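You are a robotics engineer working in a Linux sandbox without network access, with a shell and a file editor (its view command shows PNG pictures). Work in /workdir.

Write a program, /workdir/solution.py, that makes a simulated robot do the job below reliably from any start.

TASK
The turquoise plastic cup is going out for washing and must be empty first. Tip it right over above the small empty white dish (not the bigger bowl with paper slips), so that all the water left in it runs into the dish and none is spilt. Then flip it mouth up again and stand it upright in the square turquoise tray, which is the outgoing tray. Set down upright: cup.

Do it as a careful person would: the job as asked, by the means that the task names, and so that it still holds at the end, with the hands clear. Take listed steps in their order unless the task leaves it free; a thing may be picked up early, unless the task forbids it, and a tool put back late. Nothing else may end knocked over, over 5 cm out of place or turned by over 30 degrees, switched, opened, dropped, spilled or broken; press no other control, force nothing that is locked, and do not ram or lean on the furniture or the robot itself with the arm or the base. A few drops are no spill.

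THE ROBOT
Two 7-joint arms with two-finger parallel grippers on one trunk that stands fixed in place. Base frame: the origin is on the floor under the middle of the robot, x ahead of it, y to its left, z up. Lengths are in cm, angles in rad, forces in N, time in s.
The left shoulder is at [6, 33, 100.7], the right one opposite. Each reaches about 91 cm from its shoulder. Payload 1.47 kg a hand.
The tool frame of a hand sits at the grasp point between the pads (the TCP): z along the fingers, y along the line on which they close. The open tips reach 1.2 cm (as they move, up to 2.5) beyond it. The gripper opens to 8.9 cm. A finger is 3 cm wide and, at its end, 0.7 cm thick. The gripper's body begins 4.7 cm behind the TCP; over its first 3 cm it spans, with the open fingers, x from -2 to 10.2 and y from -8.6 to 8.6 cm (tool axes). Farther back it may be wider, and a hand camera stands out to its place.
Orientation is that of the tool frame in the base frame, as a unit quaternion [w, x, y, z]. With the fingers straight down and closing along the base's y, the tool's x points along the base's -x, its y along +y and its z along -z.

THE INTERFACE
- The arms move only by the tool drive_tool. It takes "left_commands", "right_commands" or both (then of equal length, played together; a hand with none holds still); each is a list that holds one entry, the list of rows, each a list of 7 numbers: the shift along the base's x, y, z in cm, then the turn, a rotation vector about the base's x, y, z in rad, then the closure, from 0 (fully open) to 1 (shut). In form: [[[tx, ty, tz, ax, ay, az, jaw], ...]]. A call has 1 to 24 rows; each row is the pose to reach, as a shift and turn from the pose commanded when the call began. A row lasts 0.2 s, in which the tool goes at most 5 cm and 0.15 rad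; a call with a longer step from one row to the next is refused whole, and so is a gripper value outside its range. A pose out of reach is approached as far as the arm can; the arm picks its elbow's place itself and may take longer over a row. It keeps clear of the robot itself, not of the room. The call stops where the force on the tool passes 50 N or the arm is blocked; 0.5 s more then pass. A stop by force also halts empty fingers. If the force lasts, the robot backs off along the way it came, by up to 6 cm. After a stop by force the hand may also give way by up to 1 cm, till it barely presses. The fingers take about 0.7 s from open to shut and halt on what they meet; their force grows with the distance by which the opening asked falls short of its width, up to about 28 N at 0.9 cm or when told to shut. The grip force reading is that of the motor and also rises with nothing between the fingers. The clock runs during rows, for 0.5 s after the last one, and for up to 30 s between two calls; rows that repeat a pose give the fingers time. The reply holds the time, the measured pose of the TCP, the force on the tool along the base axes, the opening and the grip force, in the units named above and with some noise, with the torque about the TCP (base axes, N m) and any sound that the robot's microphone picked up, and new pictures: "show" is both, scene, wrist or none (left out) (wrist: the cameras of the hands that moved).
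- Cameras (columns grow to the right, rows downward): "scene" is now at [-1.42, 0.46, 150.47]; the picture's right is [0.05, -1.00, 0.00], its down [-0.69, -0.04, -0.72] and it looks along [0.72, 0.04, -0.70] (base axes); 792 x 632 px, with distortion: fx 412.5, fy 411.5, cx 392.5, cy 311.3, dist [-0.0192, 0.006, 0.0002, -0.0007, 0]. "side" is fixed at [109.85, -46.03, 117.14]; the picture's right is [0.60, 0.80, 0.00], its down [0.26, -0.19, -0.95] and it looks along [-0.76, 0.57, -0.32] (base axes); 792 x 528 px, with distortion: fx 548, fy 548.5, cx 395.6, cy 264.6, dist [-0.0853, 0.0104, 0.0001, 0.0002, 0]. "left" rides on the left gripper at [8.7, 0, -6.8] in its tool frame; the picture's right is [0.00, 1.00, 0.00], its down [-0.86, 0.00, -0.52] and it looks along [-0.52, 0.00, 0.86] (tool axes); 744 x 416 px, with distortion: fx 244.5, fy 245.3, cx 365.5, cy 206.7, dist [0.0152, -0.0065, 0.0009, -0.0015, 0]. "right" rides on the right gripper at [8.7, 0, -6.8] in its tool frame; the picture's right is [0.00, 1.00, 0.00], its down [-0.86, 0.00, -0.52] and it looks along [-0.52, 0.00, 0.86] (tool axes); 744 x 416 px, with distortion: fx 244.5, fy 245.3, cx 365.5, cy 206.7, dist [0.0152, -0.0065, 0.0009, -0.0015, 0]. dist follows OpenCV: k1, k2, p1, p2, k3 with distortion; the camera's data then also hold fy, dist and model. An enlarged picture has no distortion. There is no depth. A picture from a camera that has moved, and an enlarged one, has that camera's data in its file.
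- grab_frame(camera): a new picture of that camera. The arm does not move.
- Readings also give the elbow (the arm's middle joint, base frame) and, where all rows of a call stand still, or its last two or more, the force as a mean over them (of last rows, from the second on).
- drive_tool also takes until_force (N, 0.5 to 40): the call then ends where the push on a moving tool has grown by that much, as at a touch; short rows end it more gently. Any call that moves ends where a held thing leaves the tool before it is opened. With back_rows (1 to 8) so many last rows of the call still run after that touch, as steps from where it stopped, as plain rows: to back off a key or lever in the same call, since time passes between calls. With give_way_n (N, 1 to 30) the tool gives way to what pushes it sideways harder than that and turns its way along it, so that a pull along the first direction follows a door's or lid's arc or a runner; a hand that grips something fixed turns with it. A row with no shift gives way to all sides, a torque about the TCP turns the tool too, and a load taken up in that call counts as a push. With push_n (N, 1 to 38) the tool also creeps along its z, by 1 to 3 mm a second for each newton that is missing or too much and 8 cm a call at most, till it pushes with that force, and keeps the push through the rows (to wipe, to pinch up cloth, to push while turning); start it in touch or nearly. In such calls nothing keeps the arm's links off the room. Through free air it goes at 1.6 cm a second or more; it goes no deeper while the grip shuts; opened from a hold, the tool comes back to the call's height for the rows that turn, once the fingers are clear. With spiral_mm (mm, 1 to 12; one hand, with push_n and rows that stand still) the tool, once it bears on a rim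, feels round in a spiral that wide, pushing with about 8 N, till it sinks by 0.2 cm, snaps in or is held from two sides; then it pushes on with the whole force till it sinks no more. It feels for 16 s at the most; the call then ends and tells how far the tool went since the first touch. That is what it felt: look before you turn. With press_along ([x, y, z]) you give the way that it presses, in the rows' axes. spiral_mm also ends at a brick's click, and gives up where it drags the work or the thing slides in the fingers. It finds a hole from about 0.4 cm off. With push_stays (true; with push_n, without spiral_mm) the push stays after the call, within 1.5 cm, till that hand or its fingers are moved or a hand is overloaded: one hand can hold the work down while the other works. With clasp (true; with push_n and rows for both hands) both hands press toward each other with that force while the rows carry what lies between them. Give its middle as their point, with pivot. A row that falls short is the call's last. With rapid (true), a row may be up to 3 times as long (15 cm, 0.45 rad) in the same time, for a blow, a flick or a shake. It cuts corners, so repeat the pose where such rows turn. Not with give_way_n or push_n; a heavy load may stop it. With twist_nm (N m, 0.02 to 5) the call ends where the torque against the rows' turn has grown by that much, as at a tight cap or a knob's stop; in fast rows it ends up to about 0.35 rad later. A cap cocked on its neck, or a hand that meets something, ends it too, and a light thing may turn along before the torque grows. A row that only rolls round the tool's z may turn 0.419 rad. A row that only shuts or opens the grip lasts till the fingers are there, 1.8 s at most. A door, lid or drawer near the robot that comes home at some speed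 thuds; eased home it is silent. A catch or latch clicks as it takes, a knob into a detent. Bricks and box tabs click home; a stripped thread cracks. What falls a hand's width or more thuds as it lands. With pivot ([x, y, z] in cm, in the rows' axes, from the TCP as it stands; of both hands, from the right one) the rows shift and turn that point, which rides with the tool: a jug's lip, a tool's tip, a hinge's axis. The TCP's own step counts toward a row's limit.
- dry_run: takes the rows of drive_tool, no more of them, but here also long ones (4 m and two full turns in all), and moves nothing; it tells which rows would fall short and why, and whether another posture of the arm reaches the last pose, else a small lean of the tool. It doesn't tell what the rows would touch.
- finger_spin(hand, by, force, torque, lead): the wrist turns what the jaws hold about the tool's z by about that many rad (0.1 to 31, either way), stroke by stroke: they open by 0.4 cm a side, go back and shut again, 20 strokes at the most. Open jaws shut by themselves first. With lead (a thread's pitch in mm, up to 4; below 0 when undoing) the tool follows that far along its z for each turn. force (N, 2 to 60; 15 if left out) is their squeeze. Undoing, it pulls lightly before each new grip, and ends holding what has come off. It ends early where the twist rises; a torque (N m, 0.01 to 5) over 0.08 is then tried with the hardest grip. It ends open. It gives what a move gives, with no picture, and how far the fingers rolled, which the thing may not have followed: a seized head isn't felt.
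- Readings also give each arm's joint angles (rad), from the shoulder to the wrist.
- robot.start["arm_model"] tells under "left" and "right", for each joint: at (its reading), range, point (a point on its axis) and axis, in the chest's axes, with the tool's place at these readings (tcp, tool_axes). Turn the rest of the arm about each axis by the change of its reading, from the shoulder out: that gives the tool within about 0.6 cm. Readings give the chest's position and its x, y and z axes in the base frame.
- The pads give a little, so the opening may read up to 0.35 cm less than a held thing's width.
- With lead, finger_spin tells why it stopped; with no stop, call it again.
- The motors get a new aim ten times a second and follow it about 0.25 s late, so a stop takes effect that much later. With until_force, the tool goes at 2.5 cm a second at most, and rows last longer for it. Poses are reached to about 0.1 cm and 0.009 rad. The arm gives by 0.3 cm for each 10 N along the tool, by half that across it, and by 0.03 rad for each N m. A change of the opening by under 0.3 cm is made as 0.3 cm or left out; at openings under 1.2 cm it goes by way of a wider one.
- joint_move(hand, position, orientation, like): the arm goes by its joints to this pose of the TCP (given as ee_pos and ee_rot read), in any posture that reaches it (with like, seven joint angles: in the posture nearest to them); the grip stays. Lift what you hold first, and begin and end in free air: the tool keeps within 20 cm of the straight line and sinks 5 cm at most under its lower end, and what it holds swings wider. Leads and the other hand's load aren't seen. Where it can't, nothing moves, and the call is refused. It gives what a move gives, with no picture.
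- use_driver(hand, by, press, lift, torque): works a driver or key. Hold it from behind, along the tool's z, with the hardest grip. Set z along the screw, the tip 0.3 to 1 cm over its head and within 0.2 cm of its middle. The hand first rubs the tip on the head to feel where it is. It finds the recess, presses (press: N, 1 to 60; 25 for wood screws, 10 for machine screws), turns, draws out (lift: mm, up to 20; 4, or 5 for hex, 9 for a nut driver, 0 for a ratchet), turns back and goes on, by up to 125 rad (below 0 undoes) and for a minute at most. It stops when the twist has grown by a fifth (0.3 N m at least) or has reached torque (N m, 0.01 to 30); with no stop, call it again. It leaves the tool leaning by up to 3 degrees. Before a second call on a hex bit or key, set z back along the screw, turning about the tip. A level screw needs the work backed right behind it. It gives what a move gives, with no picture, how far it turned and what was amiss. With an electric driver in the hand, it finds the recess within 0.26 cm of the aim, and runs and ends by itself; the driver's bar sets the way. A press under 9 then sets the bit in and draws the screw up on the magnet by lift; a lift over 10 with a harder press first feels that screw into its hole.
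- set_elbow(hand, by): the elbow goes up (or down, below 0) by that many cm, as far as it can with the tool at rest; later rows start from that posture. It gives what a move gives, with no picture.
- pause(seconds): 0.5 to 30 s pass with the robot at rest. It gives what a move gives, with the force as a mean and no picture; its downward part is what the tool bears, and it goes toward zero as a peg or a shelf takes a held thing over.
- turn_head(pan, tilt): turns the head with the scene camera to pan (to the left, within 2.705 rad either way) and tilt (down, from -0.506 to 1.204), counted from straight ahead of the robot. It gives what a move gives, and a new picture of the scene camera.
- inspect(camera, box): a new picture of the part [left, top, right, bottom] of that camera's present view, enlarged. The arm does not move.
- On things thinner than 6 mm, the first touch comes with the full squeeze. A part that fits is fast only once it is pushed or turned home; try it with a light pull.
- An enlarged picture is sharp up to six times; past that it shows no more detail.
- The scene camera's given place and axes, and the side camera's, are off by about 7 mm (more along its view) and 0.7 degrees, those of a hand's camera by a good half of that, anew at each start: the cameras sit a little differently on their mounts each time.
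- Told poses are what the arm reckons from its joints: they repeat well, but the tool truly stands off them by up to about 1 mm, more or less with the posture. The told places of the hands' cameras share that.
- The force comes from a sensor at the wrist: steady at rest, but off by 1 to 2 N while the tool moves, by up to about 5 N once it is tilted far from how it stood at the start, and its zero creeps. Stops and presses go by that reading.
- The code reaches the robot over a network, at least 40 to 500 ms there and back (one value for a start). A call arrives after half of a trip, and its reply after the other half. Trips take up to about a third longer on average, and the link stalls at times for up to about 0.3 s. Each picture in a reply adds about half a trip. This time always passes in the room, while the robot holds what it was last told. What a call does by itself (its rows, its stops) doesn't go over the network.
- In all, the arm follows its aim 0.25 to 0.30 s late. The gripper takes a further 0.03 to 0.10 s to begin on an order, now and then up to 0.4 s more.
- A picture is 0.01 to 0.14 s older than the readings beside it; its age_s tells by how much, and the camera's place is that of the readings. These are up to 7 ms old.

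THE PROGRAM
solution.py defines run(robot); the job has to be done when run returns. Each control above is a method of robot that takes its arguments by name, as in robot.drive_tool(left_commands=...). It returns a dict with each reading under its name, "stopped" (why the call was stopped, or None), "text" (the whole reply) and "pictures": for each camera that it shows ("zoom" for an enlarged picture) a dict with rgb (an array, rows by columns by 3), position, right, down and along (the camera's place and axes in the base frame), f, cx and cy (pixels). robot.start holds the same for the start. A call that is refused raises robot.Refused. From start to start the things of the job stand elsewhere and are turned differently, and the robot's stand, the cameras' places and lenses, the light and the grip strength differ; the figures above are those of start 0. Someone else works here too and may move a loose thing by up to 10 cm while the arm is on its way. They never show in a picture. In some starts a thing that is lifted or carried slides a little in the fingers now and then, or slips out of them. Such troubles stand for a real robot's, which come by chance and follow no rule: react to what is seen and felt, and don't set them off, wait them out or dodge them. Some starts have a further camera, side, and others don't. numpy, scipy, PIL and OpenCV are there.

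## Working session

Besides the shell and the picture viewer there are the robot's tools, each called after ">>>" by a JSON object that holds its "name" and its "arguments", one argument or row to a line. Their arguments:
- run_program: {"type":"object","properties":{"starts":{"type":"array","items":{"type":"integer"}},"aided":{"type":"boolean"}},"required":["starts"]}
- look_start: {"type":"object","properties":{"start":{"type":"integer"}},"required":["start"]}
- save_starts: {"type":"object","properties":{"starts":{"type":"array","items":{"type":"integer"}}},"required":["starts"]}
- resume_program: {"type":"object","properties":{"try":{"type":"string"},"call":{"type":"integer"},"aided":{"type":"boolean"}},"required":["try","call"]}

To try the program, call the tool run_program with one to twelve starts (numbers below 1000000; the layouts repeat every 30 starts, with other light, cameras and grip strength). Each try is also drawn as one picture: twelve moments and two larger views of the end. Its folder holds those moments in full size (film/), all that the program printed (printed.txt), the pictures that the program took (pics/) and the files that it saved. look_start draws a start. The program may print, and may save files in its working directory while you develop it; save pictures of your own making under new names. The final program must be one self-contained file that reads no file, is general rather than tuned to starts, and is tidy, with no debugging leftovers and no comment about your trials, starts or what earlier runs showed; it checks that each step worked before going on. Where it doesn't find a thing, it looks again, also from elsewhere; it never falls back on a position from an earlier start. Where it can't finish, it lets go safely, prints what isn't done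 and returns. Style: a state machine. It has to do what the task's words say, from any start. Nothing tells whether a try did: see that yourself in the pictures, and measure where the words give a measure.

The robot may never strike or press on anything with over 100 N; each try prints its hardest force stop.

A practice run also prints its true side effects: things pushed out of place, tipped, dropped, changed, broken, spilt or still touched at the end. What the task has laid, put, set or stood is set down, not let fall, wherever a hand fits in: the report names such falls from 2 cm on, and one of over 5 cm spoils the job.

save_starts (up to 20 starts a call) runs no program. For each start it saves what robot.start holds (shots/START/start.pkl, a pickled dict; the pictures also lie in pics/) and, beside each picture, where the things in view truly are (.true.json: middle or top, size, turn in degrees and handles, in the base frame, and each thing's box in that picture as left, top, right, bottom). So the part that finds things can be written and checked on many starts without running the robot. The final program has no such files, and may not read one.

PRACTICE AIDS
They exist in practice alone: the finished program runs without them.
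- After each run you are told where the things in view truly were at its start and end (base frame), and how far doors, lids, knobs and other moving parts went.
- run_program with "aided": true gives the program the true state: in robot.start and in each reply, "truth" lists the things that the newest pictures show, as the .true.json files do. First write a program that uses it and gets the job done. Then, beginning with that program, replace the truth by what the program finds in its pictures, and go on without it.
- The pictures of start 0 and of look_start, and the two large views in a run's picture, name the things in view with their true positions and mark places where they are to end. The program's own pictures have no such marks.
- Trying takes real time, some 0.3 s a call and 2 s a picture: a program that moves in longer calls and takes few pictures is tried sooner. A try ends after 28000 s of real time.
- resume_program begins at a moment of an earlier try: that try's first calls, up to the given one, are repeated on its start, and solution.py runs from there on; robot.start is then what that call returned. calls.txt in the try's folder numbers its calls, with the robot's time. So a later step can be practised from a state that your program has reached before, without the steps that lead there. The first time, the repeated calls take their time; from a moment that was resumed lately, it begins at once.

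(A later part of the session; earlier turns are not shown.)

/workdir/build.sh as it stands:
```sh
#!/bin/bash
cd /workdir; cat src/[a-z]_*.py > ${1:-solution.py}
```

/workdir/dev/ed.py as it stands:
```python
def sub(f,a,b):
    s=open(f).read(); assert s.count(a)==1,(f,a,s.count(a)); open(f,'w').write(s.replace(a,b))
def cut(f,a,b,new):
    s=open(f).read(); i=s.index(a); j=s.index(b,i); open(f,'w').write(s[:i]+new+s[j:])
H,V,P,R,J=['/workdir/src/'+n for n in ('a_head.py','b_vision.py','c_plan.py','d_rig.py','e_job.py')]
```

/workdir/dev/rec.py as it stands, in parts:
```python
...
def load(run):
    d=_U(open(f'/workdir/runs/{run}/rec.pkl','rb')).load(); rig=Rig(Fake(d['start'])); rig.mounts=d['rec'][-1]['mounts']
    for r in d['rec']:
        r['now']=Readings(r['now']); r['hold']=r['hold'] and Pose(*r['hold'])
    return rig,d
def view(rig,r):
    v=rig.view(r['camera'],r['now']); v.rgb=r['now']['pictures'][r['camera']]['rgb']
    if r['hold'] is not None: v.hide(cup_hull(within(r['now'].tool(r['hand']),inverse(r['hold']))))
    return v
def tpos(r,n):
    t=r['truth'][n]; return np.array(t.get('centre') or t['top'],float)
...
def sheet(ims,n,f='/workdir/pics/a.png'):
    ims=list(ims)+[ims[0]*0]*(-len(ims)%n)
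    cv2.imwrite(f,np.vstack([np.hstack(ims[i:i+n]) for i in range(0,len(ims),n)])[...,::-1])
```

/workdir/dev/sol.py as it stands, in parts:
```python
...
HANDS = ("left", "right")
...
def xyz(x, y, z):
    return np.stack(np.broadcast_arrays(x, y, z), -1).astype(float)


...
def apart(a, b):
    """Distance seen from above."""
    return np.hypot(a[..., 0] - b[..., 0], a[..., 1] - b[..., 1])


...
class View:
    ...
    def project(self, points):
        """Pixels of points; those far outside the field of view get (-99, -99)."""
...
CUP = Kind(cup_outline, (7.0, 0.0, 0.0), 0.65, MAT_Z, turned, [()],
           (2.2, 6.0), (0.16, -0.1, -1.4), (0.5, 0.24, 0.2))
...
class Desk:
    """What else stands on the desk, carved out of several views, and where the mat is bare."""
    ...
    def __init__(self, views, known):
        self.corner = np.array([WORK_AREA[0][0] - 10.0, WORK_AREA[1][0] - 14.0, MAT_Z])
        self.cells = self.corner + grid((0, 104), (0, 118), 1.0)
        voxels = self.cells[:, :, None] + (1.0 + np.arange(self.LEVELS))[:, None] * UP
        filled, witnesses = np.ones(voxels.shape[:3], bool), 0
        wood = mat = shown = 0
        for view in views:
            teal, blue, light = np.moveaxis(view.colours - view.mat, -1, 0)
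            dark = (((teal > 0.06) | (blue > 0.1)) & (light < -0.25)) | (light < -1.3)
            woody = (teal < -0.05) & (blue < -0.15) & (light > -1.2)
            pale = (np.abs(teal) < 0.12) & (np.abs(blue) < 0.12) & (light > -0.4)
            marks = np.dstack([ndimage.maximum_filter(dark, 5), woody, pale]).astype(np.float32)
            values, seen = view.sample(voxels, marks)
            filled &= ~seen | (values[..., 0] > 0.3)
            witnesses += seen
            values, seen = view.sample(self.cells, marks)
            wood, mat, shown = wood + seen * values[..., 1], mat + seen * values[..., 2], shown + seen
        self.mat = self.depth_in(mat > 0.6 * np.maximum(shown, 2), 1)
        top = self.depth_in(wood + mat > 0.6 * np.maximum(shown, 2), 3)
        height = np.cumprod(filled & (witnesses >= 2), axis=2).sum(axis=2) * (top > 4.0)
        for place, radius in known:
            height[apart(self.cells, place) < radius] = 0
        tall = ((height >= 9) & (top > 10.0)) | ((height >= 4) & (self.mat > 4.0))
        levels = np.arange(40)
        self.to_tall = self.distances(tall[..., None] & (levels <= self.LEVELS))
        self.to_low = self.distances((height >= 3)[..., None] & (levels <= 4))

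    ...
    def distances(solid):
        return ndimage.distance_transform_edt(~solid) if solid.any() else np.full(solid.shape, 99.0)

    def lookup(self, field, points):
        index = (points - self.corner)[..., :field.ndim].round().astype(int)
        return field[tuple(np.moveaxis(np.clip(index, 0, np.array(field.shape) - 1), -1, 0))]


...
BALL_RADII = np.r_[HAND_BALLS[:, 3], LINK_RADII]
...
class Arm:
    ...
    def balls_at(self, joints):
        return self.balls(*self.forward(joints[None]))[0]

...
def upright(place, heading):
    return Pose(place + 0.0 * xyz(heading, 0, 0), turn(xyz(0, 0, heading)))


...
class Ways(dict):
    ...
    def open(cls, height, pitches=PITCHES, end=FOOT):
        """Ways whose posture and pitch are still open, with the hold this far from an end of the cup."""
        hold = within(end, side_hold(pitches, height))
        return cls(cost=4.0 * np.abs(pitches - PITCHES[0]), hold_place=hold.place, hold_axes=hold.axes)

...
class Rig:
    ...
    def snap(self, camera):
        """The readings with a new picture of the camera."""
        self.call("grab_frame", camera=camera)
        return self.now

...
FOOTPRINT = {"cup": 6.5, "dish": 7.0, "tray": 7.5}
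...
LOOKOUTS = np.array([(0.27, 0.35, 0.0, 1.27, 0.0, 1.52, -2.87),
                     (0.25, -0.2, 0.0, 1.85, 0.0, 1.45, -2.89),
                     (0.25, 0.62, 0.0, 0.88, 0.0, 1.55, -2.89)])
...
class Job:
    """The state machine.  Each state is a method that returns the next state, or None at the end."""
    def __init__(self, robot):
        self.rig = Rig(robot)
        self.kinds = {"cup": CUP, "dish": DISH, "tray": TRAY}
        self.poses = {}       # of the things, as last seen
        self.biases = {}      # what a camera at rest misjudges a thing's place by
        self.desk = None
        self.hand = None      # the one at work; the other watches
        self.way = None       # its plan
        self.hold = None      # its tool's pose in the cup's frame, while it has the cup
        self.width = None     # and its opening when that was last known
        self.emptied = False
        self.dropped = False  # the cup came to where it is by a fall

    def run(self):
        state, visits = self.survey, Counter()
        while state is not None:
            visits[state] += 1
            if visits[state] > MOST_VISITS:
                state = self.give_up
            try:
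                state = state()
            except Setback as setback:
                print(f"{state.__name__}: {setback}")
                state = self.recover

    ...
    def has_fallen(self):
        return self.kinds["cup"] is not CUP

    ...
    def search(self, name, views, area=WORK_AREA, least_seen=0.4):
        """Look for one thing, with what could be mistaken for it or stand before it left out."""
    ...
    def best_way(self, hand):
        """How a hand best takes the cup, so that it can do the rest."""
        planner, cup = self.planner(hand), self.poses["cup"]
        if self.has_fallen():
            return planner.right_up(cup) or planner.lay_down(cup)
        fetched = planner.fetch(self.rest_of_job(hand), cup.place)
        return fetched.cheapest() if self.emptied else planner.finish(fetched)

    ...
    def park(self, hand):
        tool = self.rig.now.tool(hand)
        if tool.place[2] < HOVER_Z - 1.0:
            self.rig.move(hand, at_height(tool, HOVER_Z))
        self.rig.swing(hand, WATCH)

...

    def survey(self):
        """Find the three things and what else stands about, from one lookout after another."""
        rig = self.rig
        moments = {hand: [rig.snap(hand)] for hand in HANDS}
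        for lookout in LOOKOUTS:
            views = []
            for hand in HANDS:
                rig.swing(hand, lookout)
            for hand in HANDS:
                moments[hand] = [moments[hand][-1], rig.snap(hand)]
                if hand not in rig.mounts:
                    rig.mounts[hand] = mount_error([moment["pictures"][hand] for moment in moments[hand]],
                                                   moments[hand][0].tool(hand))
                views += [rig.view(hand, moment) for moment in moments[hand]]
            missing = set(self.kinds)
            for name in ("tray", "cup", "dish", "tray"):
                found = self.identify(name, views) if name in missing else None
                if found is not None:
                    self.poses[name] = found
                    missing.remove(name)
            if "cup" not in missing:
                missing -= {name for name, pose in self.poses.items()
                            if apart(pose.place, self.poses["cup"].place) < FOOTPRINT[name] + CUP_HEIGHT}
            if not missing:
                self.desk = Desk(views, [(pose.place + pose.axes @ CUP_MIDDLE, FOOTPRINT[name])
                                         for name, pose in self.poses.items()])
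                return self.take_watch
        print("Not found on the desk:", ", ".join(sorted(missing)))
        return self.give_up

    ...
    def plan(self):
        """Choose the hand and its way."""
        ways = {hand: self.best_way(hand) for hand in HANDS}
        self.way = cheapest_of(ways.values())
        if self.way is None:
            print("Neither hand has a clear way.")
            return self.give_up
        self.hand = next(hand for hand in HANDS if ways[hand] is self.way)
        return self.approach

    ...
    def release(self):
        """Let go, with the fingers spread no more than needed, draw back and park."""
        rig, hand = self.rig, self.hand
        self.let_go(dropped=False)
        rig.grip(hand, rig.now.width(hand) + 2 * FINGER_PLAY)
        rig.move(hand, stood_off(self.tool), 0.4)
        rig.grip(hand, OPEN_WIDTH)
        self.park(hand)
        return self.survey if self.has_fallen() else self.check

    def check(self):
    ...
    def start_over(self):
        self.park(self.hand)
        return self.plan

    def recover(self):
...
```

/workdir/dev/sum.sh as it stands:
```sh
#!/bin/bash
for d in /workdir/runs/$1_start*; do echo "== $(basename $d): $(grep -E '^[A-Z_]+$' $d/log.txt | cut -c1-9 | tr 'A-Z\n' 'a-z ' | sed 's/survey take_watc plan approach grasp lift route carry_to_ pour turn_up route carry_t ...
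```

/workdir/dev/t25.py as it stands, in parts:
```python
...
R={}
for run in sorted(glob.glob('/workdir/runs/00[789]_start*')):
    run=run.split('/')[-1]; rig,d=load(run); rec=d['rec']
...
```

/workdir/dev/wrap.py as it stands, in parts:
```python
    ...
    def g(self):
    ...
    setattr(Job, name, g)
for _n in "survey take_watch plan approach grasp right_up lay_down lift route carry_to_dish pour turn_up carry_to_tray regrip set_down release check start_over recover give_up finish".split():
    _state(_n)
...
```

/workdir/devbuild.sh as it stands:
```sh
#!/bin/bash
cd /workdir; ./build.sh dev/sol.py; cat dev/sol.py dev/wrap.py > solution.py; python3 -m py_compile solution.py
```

```bash
cd /workdir/dev && cat > t34.py <<'EOF'
from rec import *
import re
run=sys.argv[1]; rig,d=load(run); desk=Desk.__new__(Desk); desk.__dict__.update(d['desk'])
T={}
for r in d['rec']:
    for t in r['now'].get('truth') or []: T.setdefault(t['name'],t)
for n,t in T.items():
    if 'album' in n: print(n,{k:v for k,v in t.items() if k in('centre','size','yaw','tilt')})
solid=np.argwhere(desk.to_tall[...,0]==0)+desk.corner[:2]; s=solid[solid[:,1]>20]; print('tall y>20: x',s[:,0].min(),s[:,0].max(),'y',s[:,1].min(),s[:,1].max())
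for y in range(34,56,2): print(y,''.join('#' if desk.lookup(desk.to_tall,xyz(x,y,76.))==0 else '.' for x in range(50,80)))
for l in open(f'/workdir/runs/{run}/log.txt'):
    m=re.search(r'(drive_tool|joint_move) (left|right) t (\S+) \[.*?\] \[(.*?)\]',l)
    if m:
        q=np.array(m[4].split(),float); b=rig.arms[m[2]].balls_at(q); g=desk.lookup(desk.to_tall,b)-BALL_RADII; k=g.argmin()
        if g[k]<6: print(m[1],m[2],m[3],'ball',k,b[k],'gap %.1f'%g[k])
EOF
python3 t34.py 018_start39
```

```text
teal album cover {'centre': [58.0, 49.2, 81.8]}
winter mini album {'centre': [61.6, 48.3, 82.1], 'size': [7.1, 15.8, 13.0], 'yaw': -90.0, 'tilt': 0}
pocket album page {'centre': [61.1, 45.0, 80.7]}
pale blue album page {'centre': [64.4, 44.6, 81.3]}
blue album back cover {'centre': [65.7, 41.8, 81.4]}
round album tag {'centre': [60.6, 52.9, 80.2]}
tall y>20: x 54.0 74.0 y 41.0 60.0
34 ..............................
36 ..............................
38 ..............................
40 ..............................
42 ........#....#.#..............
44 .........##...#.#.............
46 .....###...###.#.#............
48 ....###..######...###.........
50 ......##########...##.........
52 ........##############........
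54 ........##########...#........
drive_tool left 64.9 ball 2 [67.17 36.3  88.16] gap 3.8
drive_tool left 68.6 ball 2 [67.17 36.3  88.16] gap 3.8
drive_tool left 73.4 ball 10 [65.11 35.21 86.53] gap 4.0
drive_tool left 78.3 ball 10 [65.33 33.86 89.43] gap 5.0
```

```bash
cd /workdir/dev && cat > t35.py <<'EOF'
from rec import *
run=sys.argv[1]; rig,d=load(run); desk=Desk.__new__(Desk); desk.__dict__.update(d['desk'])
T={}
for r in d['rec']:
    for t in r['now'].get('truth') or []: T.setdefault(t['name'],t)
c=np.array(T['blue album back cover']['centre']); ims=[]
solid=np.argwhere(desk.to_tall[...,0]==0)+desk.corner[:2]
for r in d['rec'][:4]:
    v=view(rig,r); im=cv2.resize(v.rgb,None,fx=3,fy=3,interpolation=cv2.INTER_CUBIC)
    def dot(p,col,s=2): cv2.circle(im,tuple(((v.project(np.array(p,float))+0.5)*3).round().astype(int)),s,col,-1)
    for s in solid: dot([*s,75.6],(255,255,0))
    dot([*c[:2],75.6],(255,0,0),4); dot([*c[:2],87.2],(255,0,0),4)
    for dy in (-3,-5): dot([c[0]+dy*0.5,c[1]+dy,75.6],(0,255,0),4); dot([c[0]+dy*0.5,c[1]+dy,87.2],(0,255,0),4)
    u=(v.project(c+[0,4,0])*3).round().astype(int); im=np.pad(im,((900,900),(900,900),(0,0))); u=np.clip(u,-500,[im.shape[1]-1300,im.shape[0]-1300])+900
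    ims.append(im[u[1]-250:u[1]+250,u[0]-300:u[0]+300])
sheet(ims,2)
EOF
python3 t35.py 018_start39
```

```text
(no output)
```

View /workdir/pics/a.png

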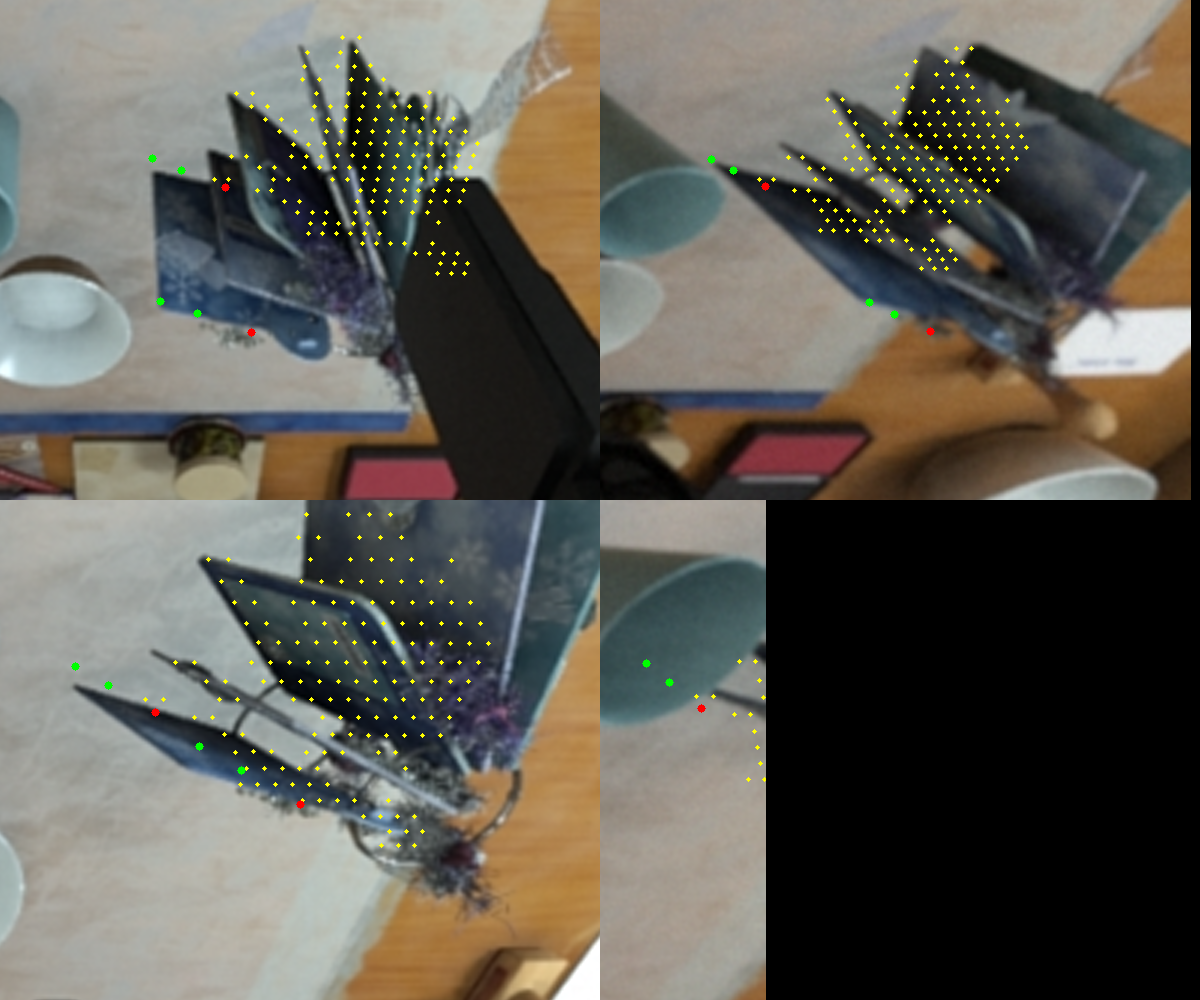

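```bash
cd /workdir/dev && cat > t36.py <<'EOF'
from rec import *
from multiprocessing import Pool
src=open('/workdir/dev/sol.py').read()
def variant(a):
    m={}; exec(src.replace('ndimage.maximum_filter(dark, 5)','ndimage.maximum_filter(dark, %d)'%a),m); return m
SIZES=(5,9,13,17); VS={a:variant(a) for a in SIZES}
def one(run):
    rig,d=load(run); T={}
    for r in d['rec']:
        for t in r['now'].get('truth') or []: T.setdefault(t['name'],t)
    if 'blue album back cover' not in T: return run,None
    c=np.array(T['blue album back cover']['centre']); tip=xyz(c[0]-2,c[1]-5,80.)
    views=[view(rig,r) for r in d['rec'][:4]]; pl=d['rec'][4]['places']; out=[]
    for a in SIZES:
        desk=VS[a]['Desk'](views,[(pl[n],FOOTPRINT[n]) for n in pl]); s=desk.to_tall[...,0]==0
        near=apart(desk.cells,c+[-4,7,0])<16
        out.append((desk.lookup(desk.to_tall,tip),(s&near).sum(),(s&~near&(desk.mat>0)).sum(),(s&~near).sum()))
    return run,np.array(out)
runs=[r.split('/')[-1] for r in sorted(glob.glob('/workdir/runs/00[789]_start*')+glob.glob('/workdir/runs/01[28]_start*'))]
with Pool(6) as p: res=p.map(one,runs)
A=np.array([o for r,o in res if o is not None]); print(len(A),len(runs))
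for k,a in enumerate(SIZES): print(a,'tip gap pctl',np.percentile(A[:,k,0],[50,75,90,100]),'area',A[:,k,1].mean().round(),'false on mat',A[:,k,2].mean().round(1),A[:,k,2].max(),'elsewhere',A[:,k,3].mean().round())
print([ (r,o[:,0].round(1).tolist()) for r,o in res if o is not None and o[2,0]>1.5])
EOF
nproc; python3 t36.py
```

```text
2
52 52
5 tip gap pctl [0.   0.   1.   4.12] area 169.0 false on mat 0.4 6.0 elsewhere 17.0
9 tip gap pctl [0. 0. 0. 1.] area 213.0 false on mat 2.1 15.0 elsewhere 65.0
13 tip gap pctl [0. 0. 0. 0.] area 246.0 false on mat 8.0 23.0 elsewhere 167.0
17 tip gap pctl [0. 0. 0. 0.] area 272.0 false on mat 25.6 56.0 elsewhere 278.0
[]
```

```bash
cd /workdir/dev && cat > t37.py <<'EOF'
from rec import *
from multiprocessing import Pool
src=open('/workdir/dev/sol.py').read()
def variant(a):
    m={}; exec(src.replace('ndimage.maximum_filter(dark, 5)','ndimage.maximum_filter(dark, %d)'%a),m); return m
SIZES=(5,9); VS={a:variant(a) for a in SIZES}
def one(run):
    rig,d=load(run); T={}
    for r in d['rec']:
        for t in r['now'].get('truth') or []: T.setdefault(t['name'],t)
    c=np.array(T['blue album back cover']['centre'])
    views=[view(rig,r) for r in d['rec'][:4]]; pl=d['rec'][4]['places']; out=[]
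    for a in SIZES:
        desk=VS[a]['Desk'](views,[(pl[n],FOOTPRINT[n]) for n in pl]); s=desk.to_tall[...,0]==0
        near=apart(desk.cells,c+[-4,7,0])<16
        job=Job.__new__(Job); job.rig=rig; job.desk=desk; job.kinds={'cup':CUP}; job.emptied=False; job.poses={n:upright(p,0.0) for n,p in pl.items()}
        w={h:job.best_way(h) for h in HANDS}
        out.append([round(float(w[h]['cost']),1) if w[h] else None for h in HANDS])
    bad=desk.cells[s&~near]; dist=min([apart(bad,p).min() for p in pl.values()]) if len(bad) else 99
    return run,out,int((s&~near&(desk.mat>0)).sum()),round(float(dist))
runs=[r.split('/')[-1] for r in sorted(glob.glob('/workdir/runs/00[789]_start*')+glob.glob('/workdir/runs/018_start*'))]
with Pool(2) as p:
    for r in p.imap(one,runs):
        a,b=[min(x for x in o+[99] if x is not None) for o in r[1]]
        if abs(a-b)>0.3 or r[3]<14: print(*r,flush=True)
EOF
time python3 t37.py
```

```text
007_start13 [[3.4, None], [3.4, None]] 0 12
007_start15 [[None, 2.7], [None, 6.3]] 0 11
007_start4 [[4.8, None], [7.7, None]] 1 25
008_start10 [[7.5, 3.0], [8.8, 3.0]] 3 10
008_start16 [[6.6, 2.6], [6.6, 2.6]] 0 12
008_start2 [[4.1, None], [8.3, None]] 8 7
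008_start6 [[4.4, None], [5.6, None]] 0 18
008_start7 [[5.5, 2.3], [5.7, 2.4]] 0 13
008_start8 [[3.5, None], [4.6, None]] 0 11
008_start9 [[2.7, None], [3.7, None]] 0 20
009_start23 [[4.3, None], [None, None]] 4 7
009_start26 [[10.8, 2.6], [None, 2.6]] 1 12
018_start43 [[3.9, None], [4.0, None]] 0 12
018_start45 [[None, 6.5], [None, 6.5]] 0 11
018_start46 [[6.6, 2.6], [6.6, 6.6]] 0 8
real	3m39.212s
user	7m5.907s
sys	0m3.280s
```

```bash
cd /workdir/dev && cp sol.py sol_old.py && python3 - <<'EOF'
from ed import *
sub(V,'''        filled, witnesses = np.ones(voxels.shape[:3], bool), 0
        wood = mat = shown = 0
''','''        miss = witnesses = wood = mat = shown = 0
''')
sub(V,'''np.dstack([ndimage.maximum_filter(dark, 5), woody, pale])''','''np.dstack([ndimage.distance_transform_cdt(~dark), woody, pale])''')
sub(V,'''            filled &= ~seen | (values[..., 0] > 0.3)
            witnesses += seen
''','''            miss, witnesses = np.maximum(miss, seen * values[..., 0]), witnesses + seen
''')
cut(V,'''        height = np.cumprod(filled''','''        levels = np.arange(40)''','''        unknown = (top > 4.0) & np.all([apart(self.cells, place) > radius for place, radius in known], axis=0)

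        # How high a column is dark in all views, to within a few pixels.  Thin parts need more of these.
        height, thin = (np.cumprod((miss < pixels) & (witnesses >= 2), axis=2).sum(axis=2) * unknown
                        for pixels in (2.7, 4.7))
        tall = ((height >= 9) & (top > 10.0)) | ((height >= 4) & (self.mat > 4.0))
        tall |= (thin >= 9) & (self.distances(ndimage.binary_opening(tall)) < 7.0)
''')
# look again from elsewhere when there is no way
sub(J,'''        self.desk = None
''','''        self.desk = None
        self.lookouts = None  # those not yet used since the cup was last handled
''')
sub(J,'''        state, visits = self.survey, Counter()''','''        state, visits = self.look_afresh, Counter()''')
sub(J,'''    def survey(self):
        """Find the three things and what else stands about, from one lookout after another."""
        rig = self.rig
        moments = {hand: [rig.snap(hand)] for hand in HANDS}
        for lookout in LOOKOUTS:
''','''    def look_afresh(self):
        self.lookouts = iter(LOOKOUTS)
        return self.survey

    def survey(self):
        """Find the three things and what else stands about, from one lookout after another."""
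        rig = self.rig
        moments, missing = {hand: [rig.snap(hand)] for hand in HANDS}, set()
        for lookout in self.lookouts:
''')
sub(J,'''        print("Not found on the desk:", ", ".join(sorted(missing)))
''','''        print("Not found from any lookout:", ", ".join(sorted(missing)) or "a clear way for either hand")
''')
sub(J,'''        """Choose the hand and its way."""''','''        """Choose the hand and its way.  What seems to bar all ways is looked at from elsewhere."""''')
sub(J,'''            print("Neither hand has a clear way.")
            return self.give_up
''','''            return self.survey
''')
sub(J,'''        return self.survey if self.has_fallen() else self.check''','''        return self.look_afresh if self.has_fallen() else self.check''')
sub(J,'''            self.park(self.hand)
        return self.survey
''','''            self.park(self.hand)
        return self.look_afresh
''')
EOF
cd .. && ./devbuild.sh && cd dev && cat > t37.py <<'EOF'
from rec import *
from multiprocessing import Pool
import sol_old
def one(run):
    rig,d=load(run); T={}
    for r in d['rec']:
        for t in r['now'].get('truth') or []: T.setdefault(t['name'],t)
    c=np.array(T['blue album back cover']['centre']); tip=xyz(c[0]-2,c[1]-5,80.)
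    views=[view(rig,r) for r in d['rec'][:4]]; pl=d['rec'][4]['places']; out=[]; gaps=[]
    for m in (sol_old,sol):
        desk=m.Desk(views,[(pl[n],FOOTPRINT[n]) for n in pl]); gaps.append(round(float(desk.lookup(desk.to_tall,tip)),1))
        job=Job.__new__(Job); job.rig=rig; job.desk=desk; job.kinds={'cup':CUP}; job.emptied=False; job.poses={n:upright(p,0.0) for n,p in pl.items()}
        w={h:job.best_way(h) for h in HANDS}
        out.append([round(float(w[h]['cost']),1) if w[h] else None for h in HANDS])
    return run,out,gaps
runs=[r.split('/')[-1] for r in sorted(glob.glob('/workdir/runs/00[789]_start*')+glob.glob('/workdir/runs/01[28]_start*'))]
with Pool(2) as p:
    for r in p.imap(one,runs):
        a,b=[min(x for x in o+[99] if x is not None) for o in r[1]]
        if abs(a-b)>0.3 or max(r[2])>0.5: print(*r,flush=True)
EOF
time python3 t37.py
```

```text
007_start4 [[4.8, None], [5.7, None]] [0.0, 0.0]
008_start6 [[4.4, None], [5.6, None]] [0.0, 0.0]
008_start8 [[3.5, None], [4.4, None]] [0.0, 0.0]
009_start22 [[4.0, 2.6], [4.0, 2.6]] [1.0, 0.0]
009_start25 [[2.4, 2.3], [2.4, 2.3]] [1.0, 1.0]
009_start28 [[5.2, 2.4], [5.2, 2.4]] [1.0, 1.0]
012_start31 [[2.7, 2.4], [2.7, 2.4]] [1.4, 1.0]
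012_start36 [[4.1, None], [4.4, None]] [0.0, 0.0]
012_start38 [[3.5, None], [4.1, None]] [0.0, 0.0]
012_start39 [[2.5, None], [2.5, None]] [4.1, 4.1]
018_start0 [[2.5, 2.5], [2.5, 2.5]] [1.4, 1.4]
018_start39 [[2.5, None], [2.5, None]] [4.1, 3.2]
018_start48 [[2.7, None], [2.7, None]] [1.0, 1.0]
real	4m54.943s
user	9m34.974s
sys	0m5.139s
```

```bash
cd /workdir/dev && cat > t38.py <<'EOF'
from rec import *
src=open('/workdir/dev/sol.py').read().replace("        levels = np.arange(40)","        self.dbg=(height,thin,tall); levels = np.arange(40)"); m={}; exec(src,m)
for run in sys.argv[1:]:
    rig,d=load(run); views=[view(rig,r) for r in d['rec'][:4]]; pl=d['rec'][4]['places']
    desk=m['Desk'](views,[(pl[n],FOOTPRINT[n]) for n in pl]); h,t,tall=desk.dbg
    for y in range(35,47): print(y,*[''.join('.123456789ABCDEF'[int(desk.lookup(f,xyz(x,y,76.)))] for x in range(54,76)) for f in (h,t,tall)])
EOF
python3 t38.py 012_start39 018_start39
```

```text
35 ...................... ...................... ......................
36 ...................... ..........3........... ......................
37 ..........2........... ..........B1.......... ......................
38 ..........11.......... ..........C1.......... ......................
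39 ...................... ..........DB.......... ......................
40 ...................... ........C..C.......... ......................
41 ...........C.......... ....E...EE.C.......... ....1...11.1..........
42 ....E....A.B.......... ....EE...EED.......... ....11...111..........
43 ....EE...68........... ....EEE..EDED......... ....111..1111.........
44 .....EE...71C......... ....EEEE.EEED......... ....1111.1111.........
45 ......EE..55D......... .E...EEEE.E6D......... .1...1111.111.........
46 .EDD...ED..51A........ .EDDD1EEECDDDC........ .1111.11111111........
35 ...................... ...................... ......................
36 ...................... ..........3........... ......................
37 ..........2........... ..........B1.......... ......................
38 ..........11.......... ..........C1.......... ......................
39 ...................... ..........DB.......... ......................
40 ...................... ........C..C.......... ........1..1..........
41 ...........B.......... ....E...EE.C.......... ....1...11.1..........
42 ....E....9.B.......... ....EE...EED.......... ....11...111..........
43 ....EE...7............ ....EEE..E.ED......... ....111..1.11.........
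44 .....EE...7.C......... ....EEEE.E7ED......... ....1111.1111.........
45 ......EE..55D......... .E...EEED.EBD......... .1...1111.111.........
46 .DDD...ED6.51A........ .EDDD1EEECDEDC........ .1111.11111111........
```

```bash
cd /workdir/dev && python3 - <<'EOF'
from ed import *
sub(V,'''        tall |= (thin >= 9) & (self.distances(ndimage.binary_opening(tall)) < 7.0)
''','''        tall = ndimage.binary_propagation(tall, np.ones((3, 3)), tall | (thin >= 9))
''')
EOF
cd .. && ./devbuild.sh && cd dev && time python3 t37.py
```

```text
007_start4 [[4.8, None], [7.7, None]] [0.0, 0.0]
008_start6 [[4.4, None], [5.6, None]] [0.0, 0.0]
008_start8 [[3.5, None], [4.4, None]] [0.0, 0.0]
008_start9 [[2.7, None], [3.1, None]] [0.0, 0.0]
009_start22 [[4.0, 2.6], [4.0, 2.6]] [1.0, 0.0]
009_start25 [[2.4, 2.3], [2.4, 2.3]] [1.0, 0.0]
009_start28 [[5.2, 2.4], [5.2, 2.4]] [1.0, 0.0]
012_start31 [[2.7, 2.4], [2.7, 2.4]] [1.4, 0.0]
012_start34 [[5.8, 17.2], [8.8, 17.3]] [0.0, 0.0]
012_start36 [[4.1, None], [4.7, None]] [0.0, 0.0]
012_start38 [[3.5, None], [4.1, None]] [0.0, 0.0]
012_start39 [[2.5, None], [2.7, None]] [4.1, 0.0]
018_start0 [[2.5, 2.5], [2.5, 2.5]] [1.4, 1.0]
018_start39 [[2.5, None], [2.7, None]] [4.1, 0.0]
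018_start48 [[2.7, None], [2.7, None]] [1.0, 0.0]
real	4m52.327s
user	9m27.991s
sys	0m5.012s
```

```bash
cd /workdir && sed -i 's/"survey take_watch plan/"look_afresh survey take_watch plan/' dev/wrap.py && sed -i 's/s\/survey take_watc plan/s\/look_afre survey take_watc plan/' dev/sum.sh && ./devbuild.sh && python3 - <<'EOF'
import pickle,glob,json
cases = [("cup", "approach", 0), ("cup", "approach", 1), ("cup", "approach", 2), ("dish", "approach", 1), ("dish", "carry_to_dish", 0),
              ("tray", "pour", 0), ("tray", "carry_to_tray", 0), ("dish", "lift", 0), ("tray", "approach", 1), ("cup", "approach", 1), ("dish", "carry_to_dish", 0), ("tray", "carry_to_tray", 0)]
import re
for d in sorted(glob.glob('runs/00[789]_start*'),key=lambda d:int(d.split('start')[1])):
    m=re.search(r"'brush water cup', 'centre': \[([0-9.]+)",open(d+'/log.txt').read())
    if not m:
        import sys; sys.path.insert(0,'dev'); from rec import load,tpos
        x=tpos(load(d.split('/')[1])[1]['rec'][4],'cup')[0]
    else: x=float(m[1])
    print(d.split('start')[1],cases[int(x*10+0.5)%12],end='; ')
EOF
```

```text
1 ('tray', 'approach', 1); 2 ('cup', 'approach', 2); 3 ('tray', 'approach', 1); 4 ('cup', 'approach', 1); 5 ('dish', 'carry_to_dish', 0); 6 ('dish', 'lift', 0); 7 ('tray', 'pour', 0); 8 ('dish', 'approach', 1); 9 ('tray', 'pour', 0); 10 ('tray', 'pour', 0); 11 ('cup', 'approach', 2); 12 ('tray', 'pour', 0); 13 ('dish', 'lift', 0); 14 ('cup', 'approach', 1); 15 ('tray', 'carry_to_tray', 0); 16 ('tray', 'pour', 0); 17 ('cup', 'approach', 1); 18 ('cup', 'approach', 1); 19 ('cup', 'approach', 1); 20 ('tray', 'carry_to_tray', 0); 21 ('tray', 'carry_to_tray', 0); 22 ('cup', 'approach', 1); 23 ('cup', 'approach', 0); 24 ('tray', 'approach', 1); 25 ('cup', 'approach', 1); 26 ('cup',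 'approach', 1); 27 ('cup', 'approach', 1); 28 ('cup', 'approach', 1); 
```

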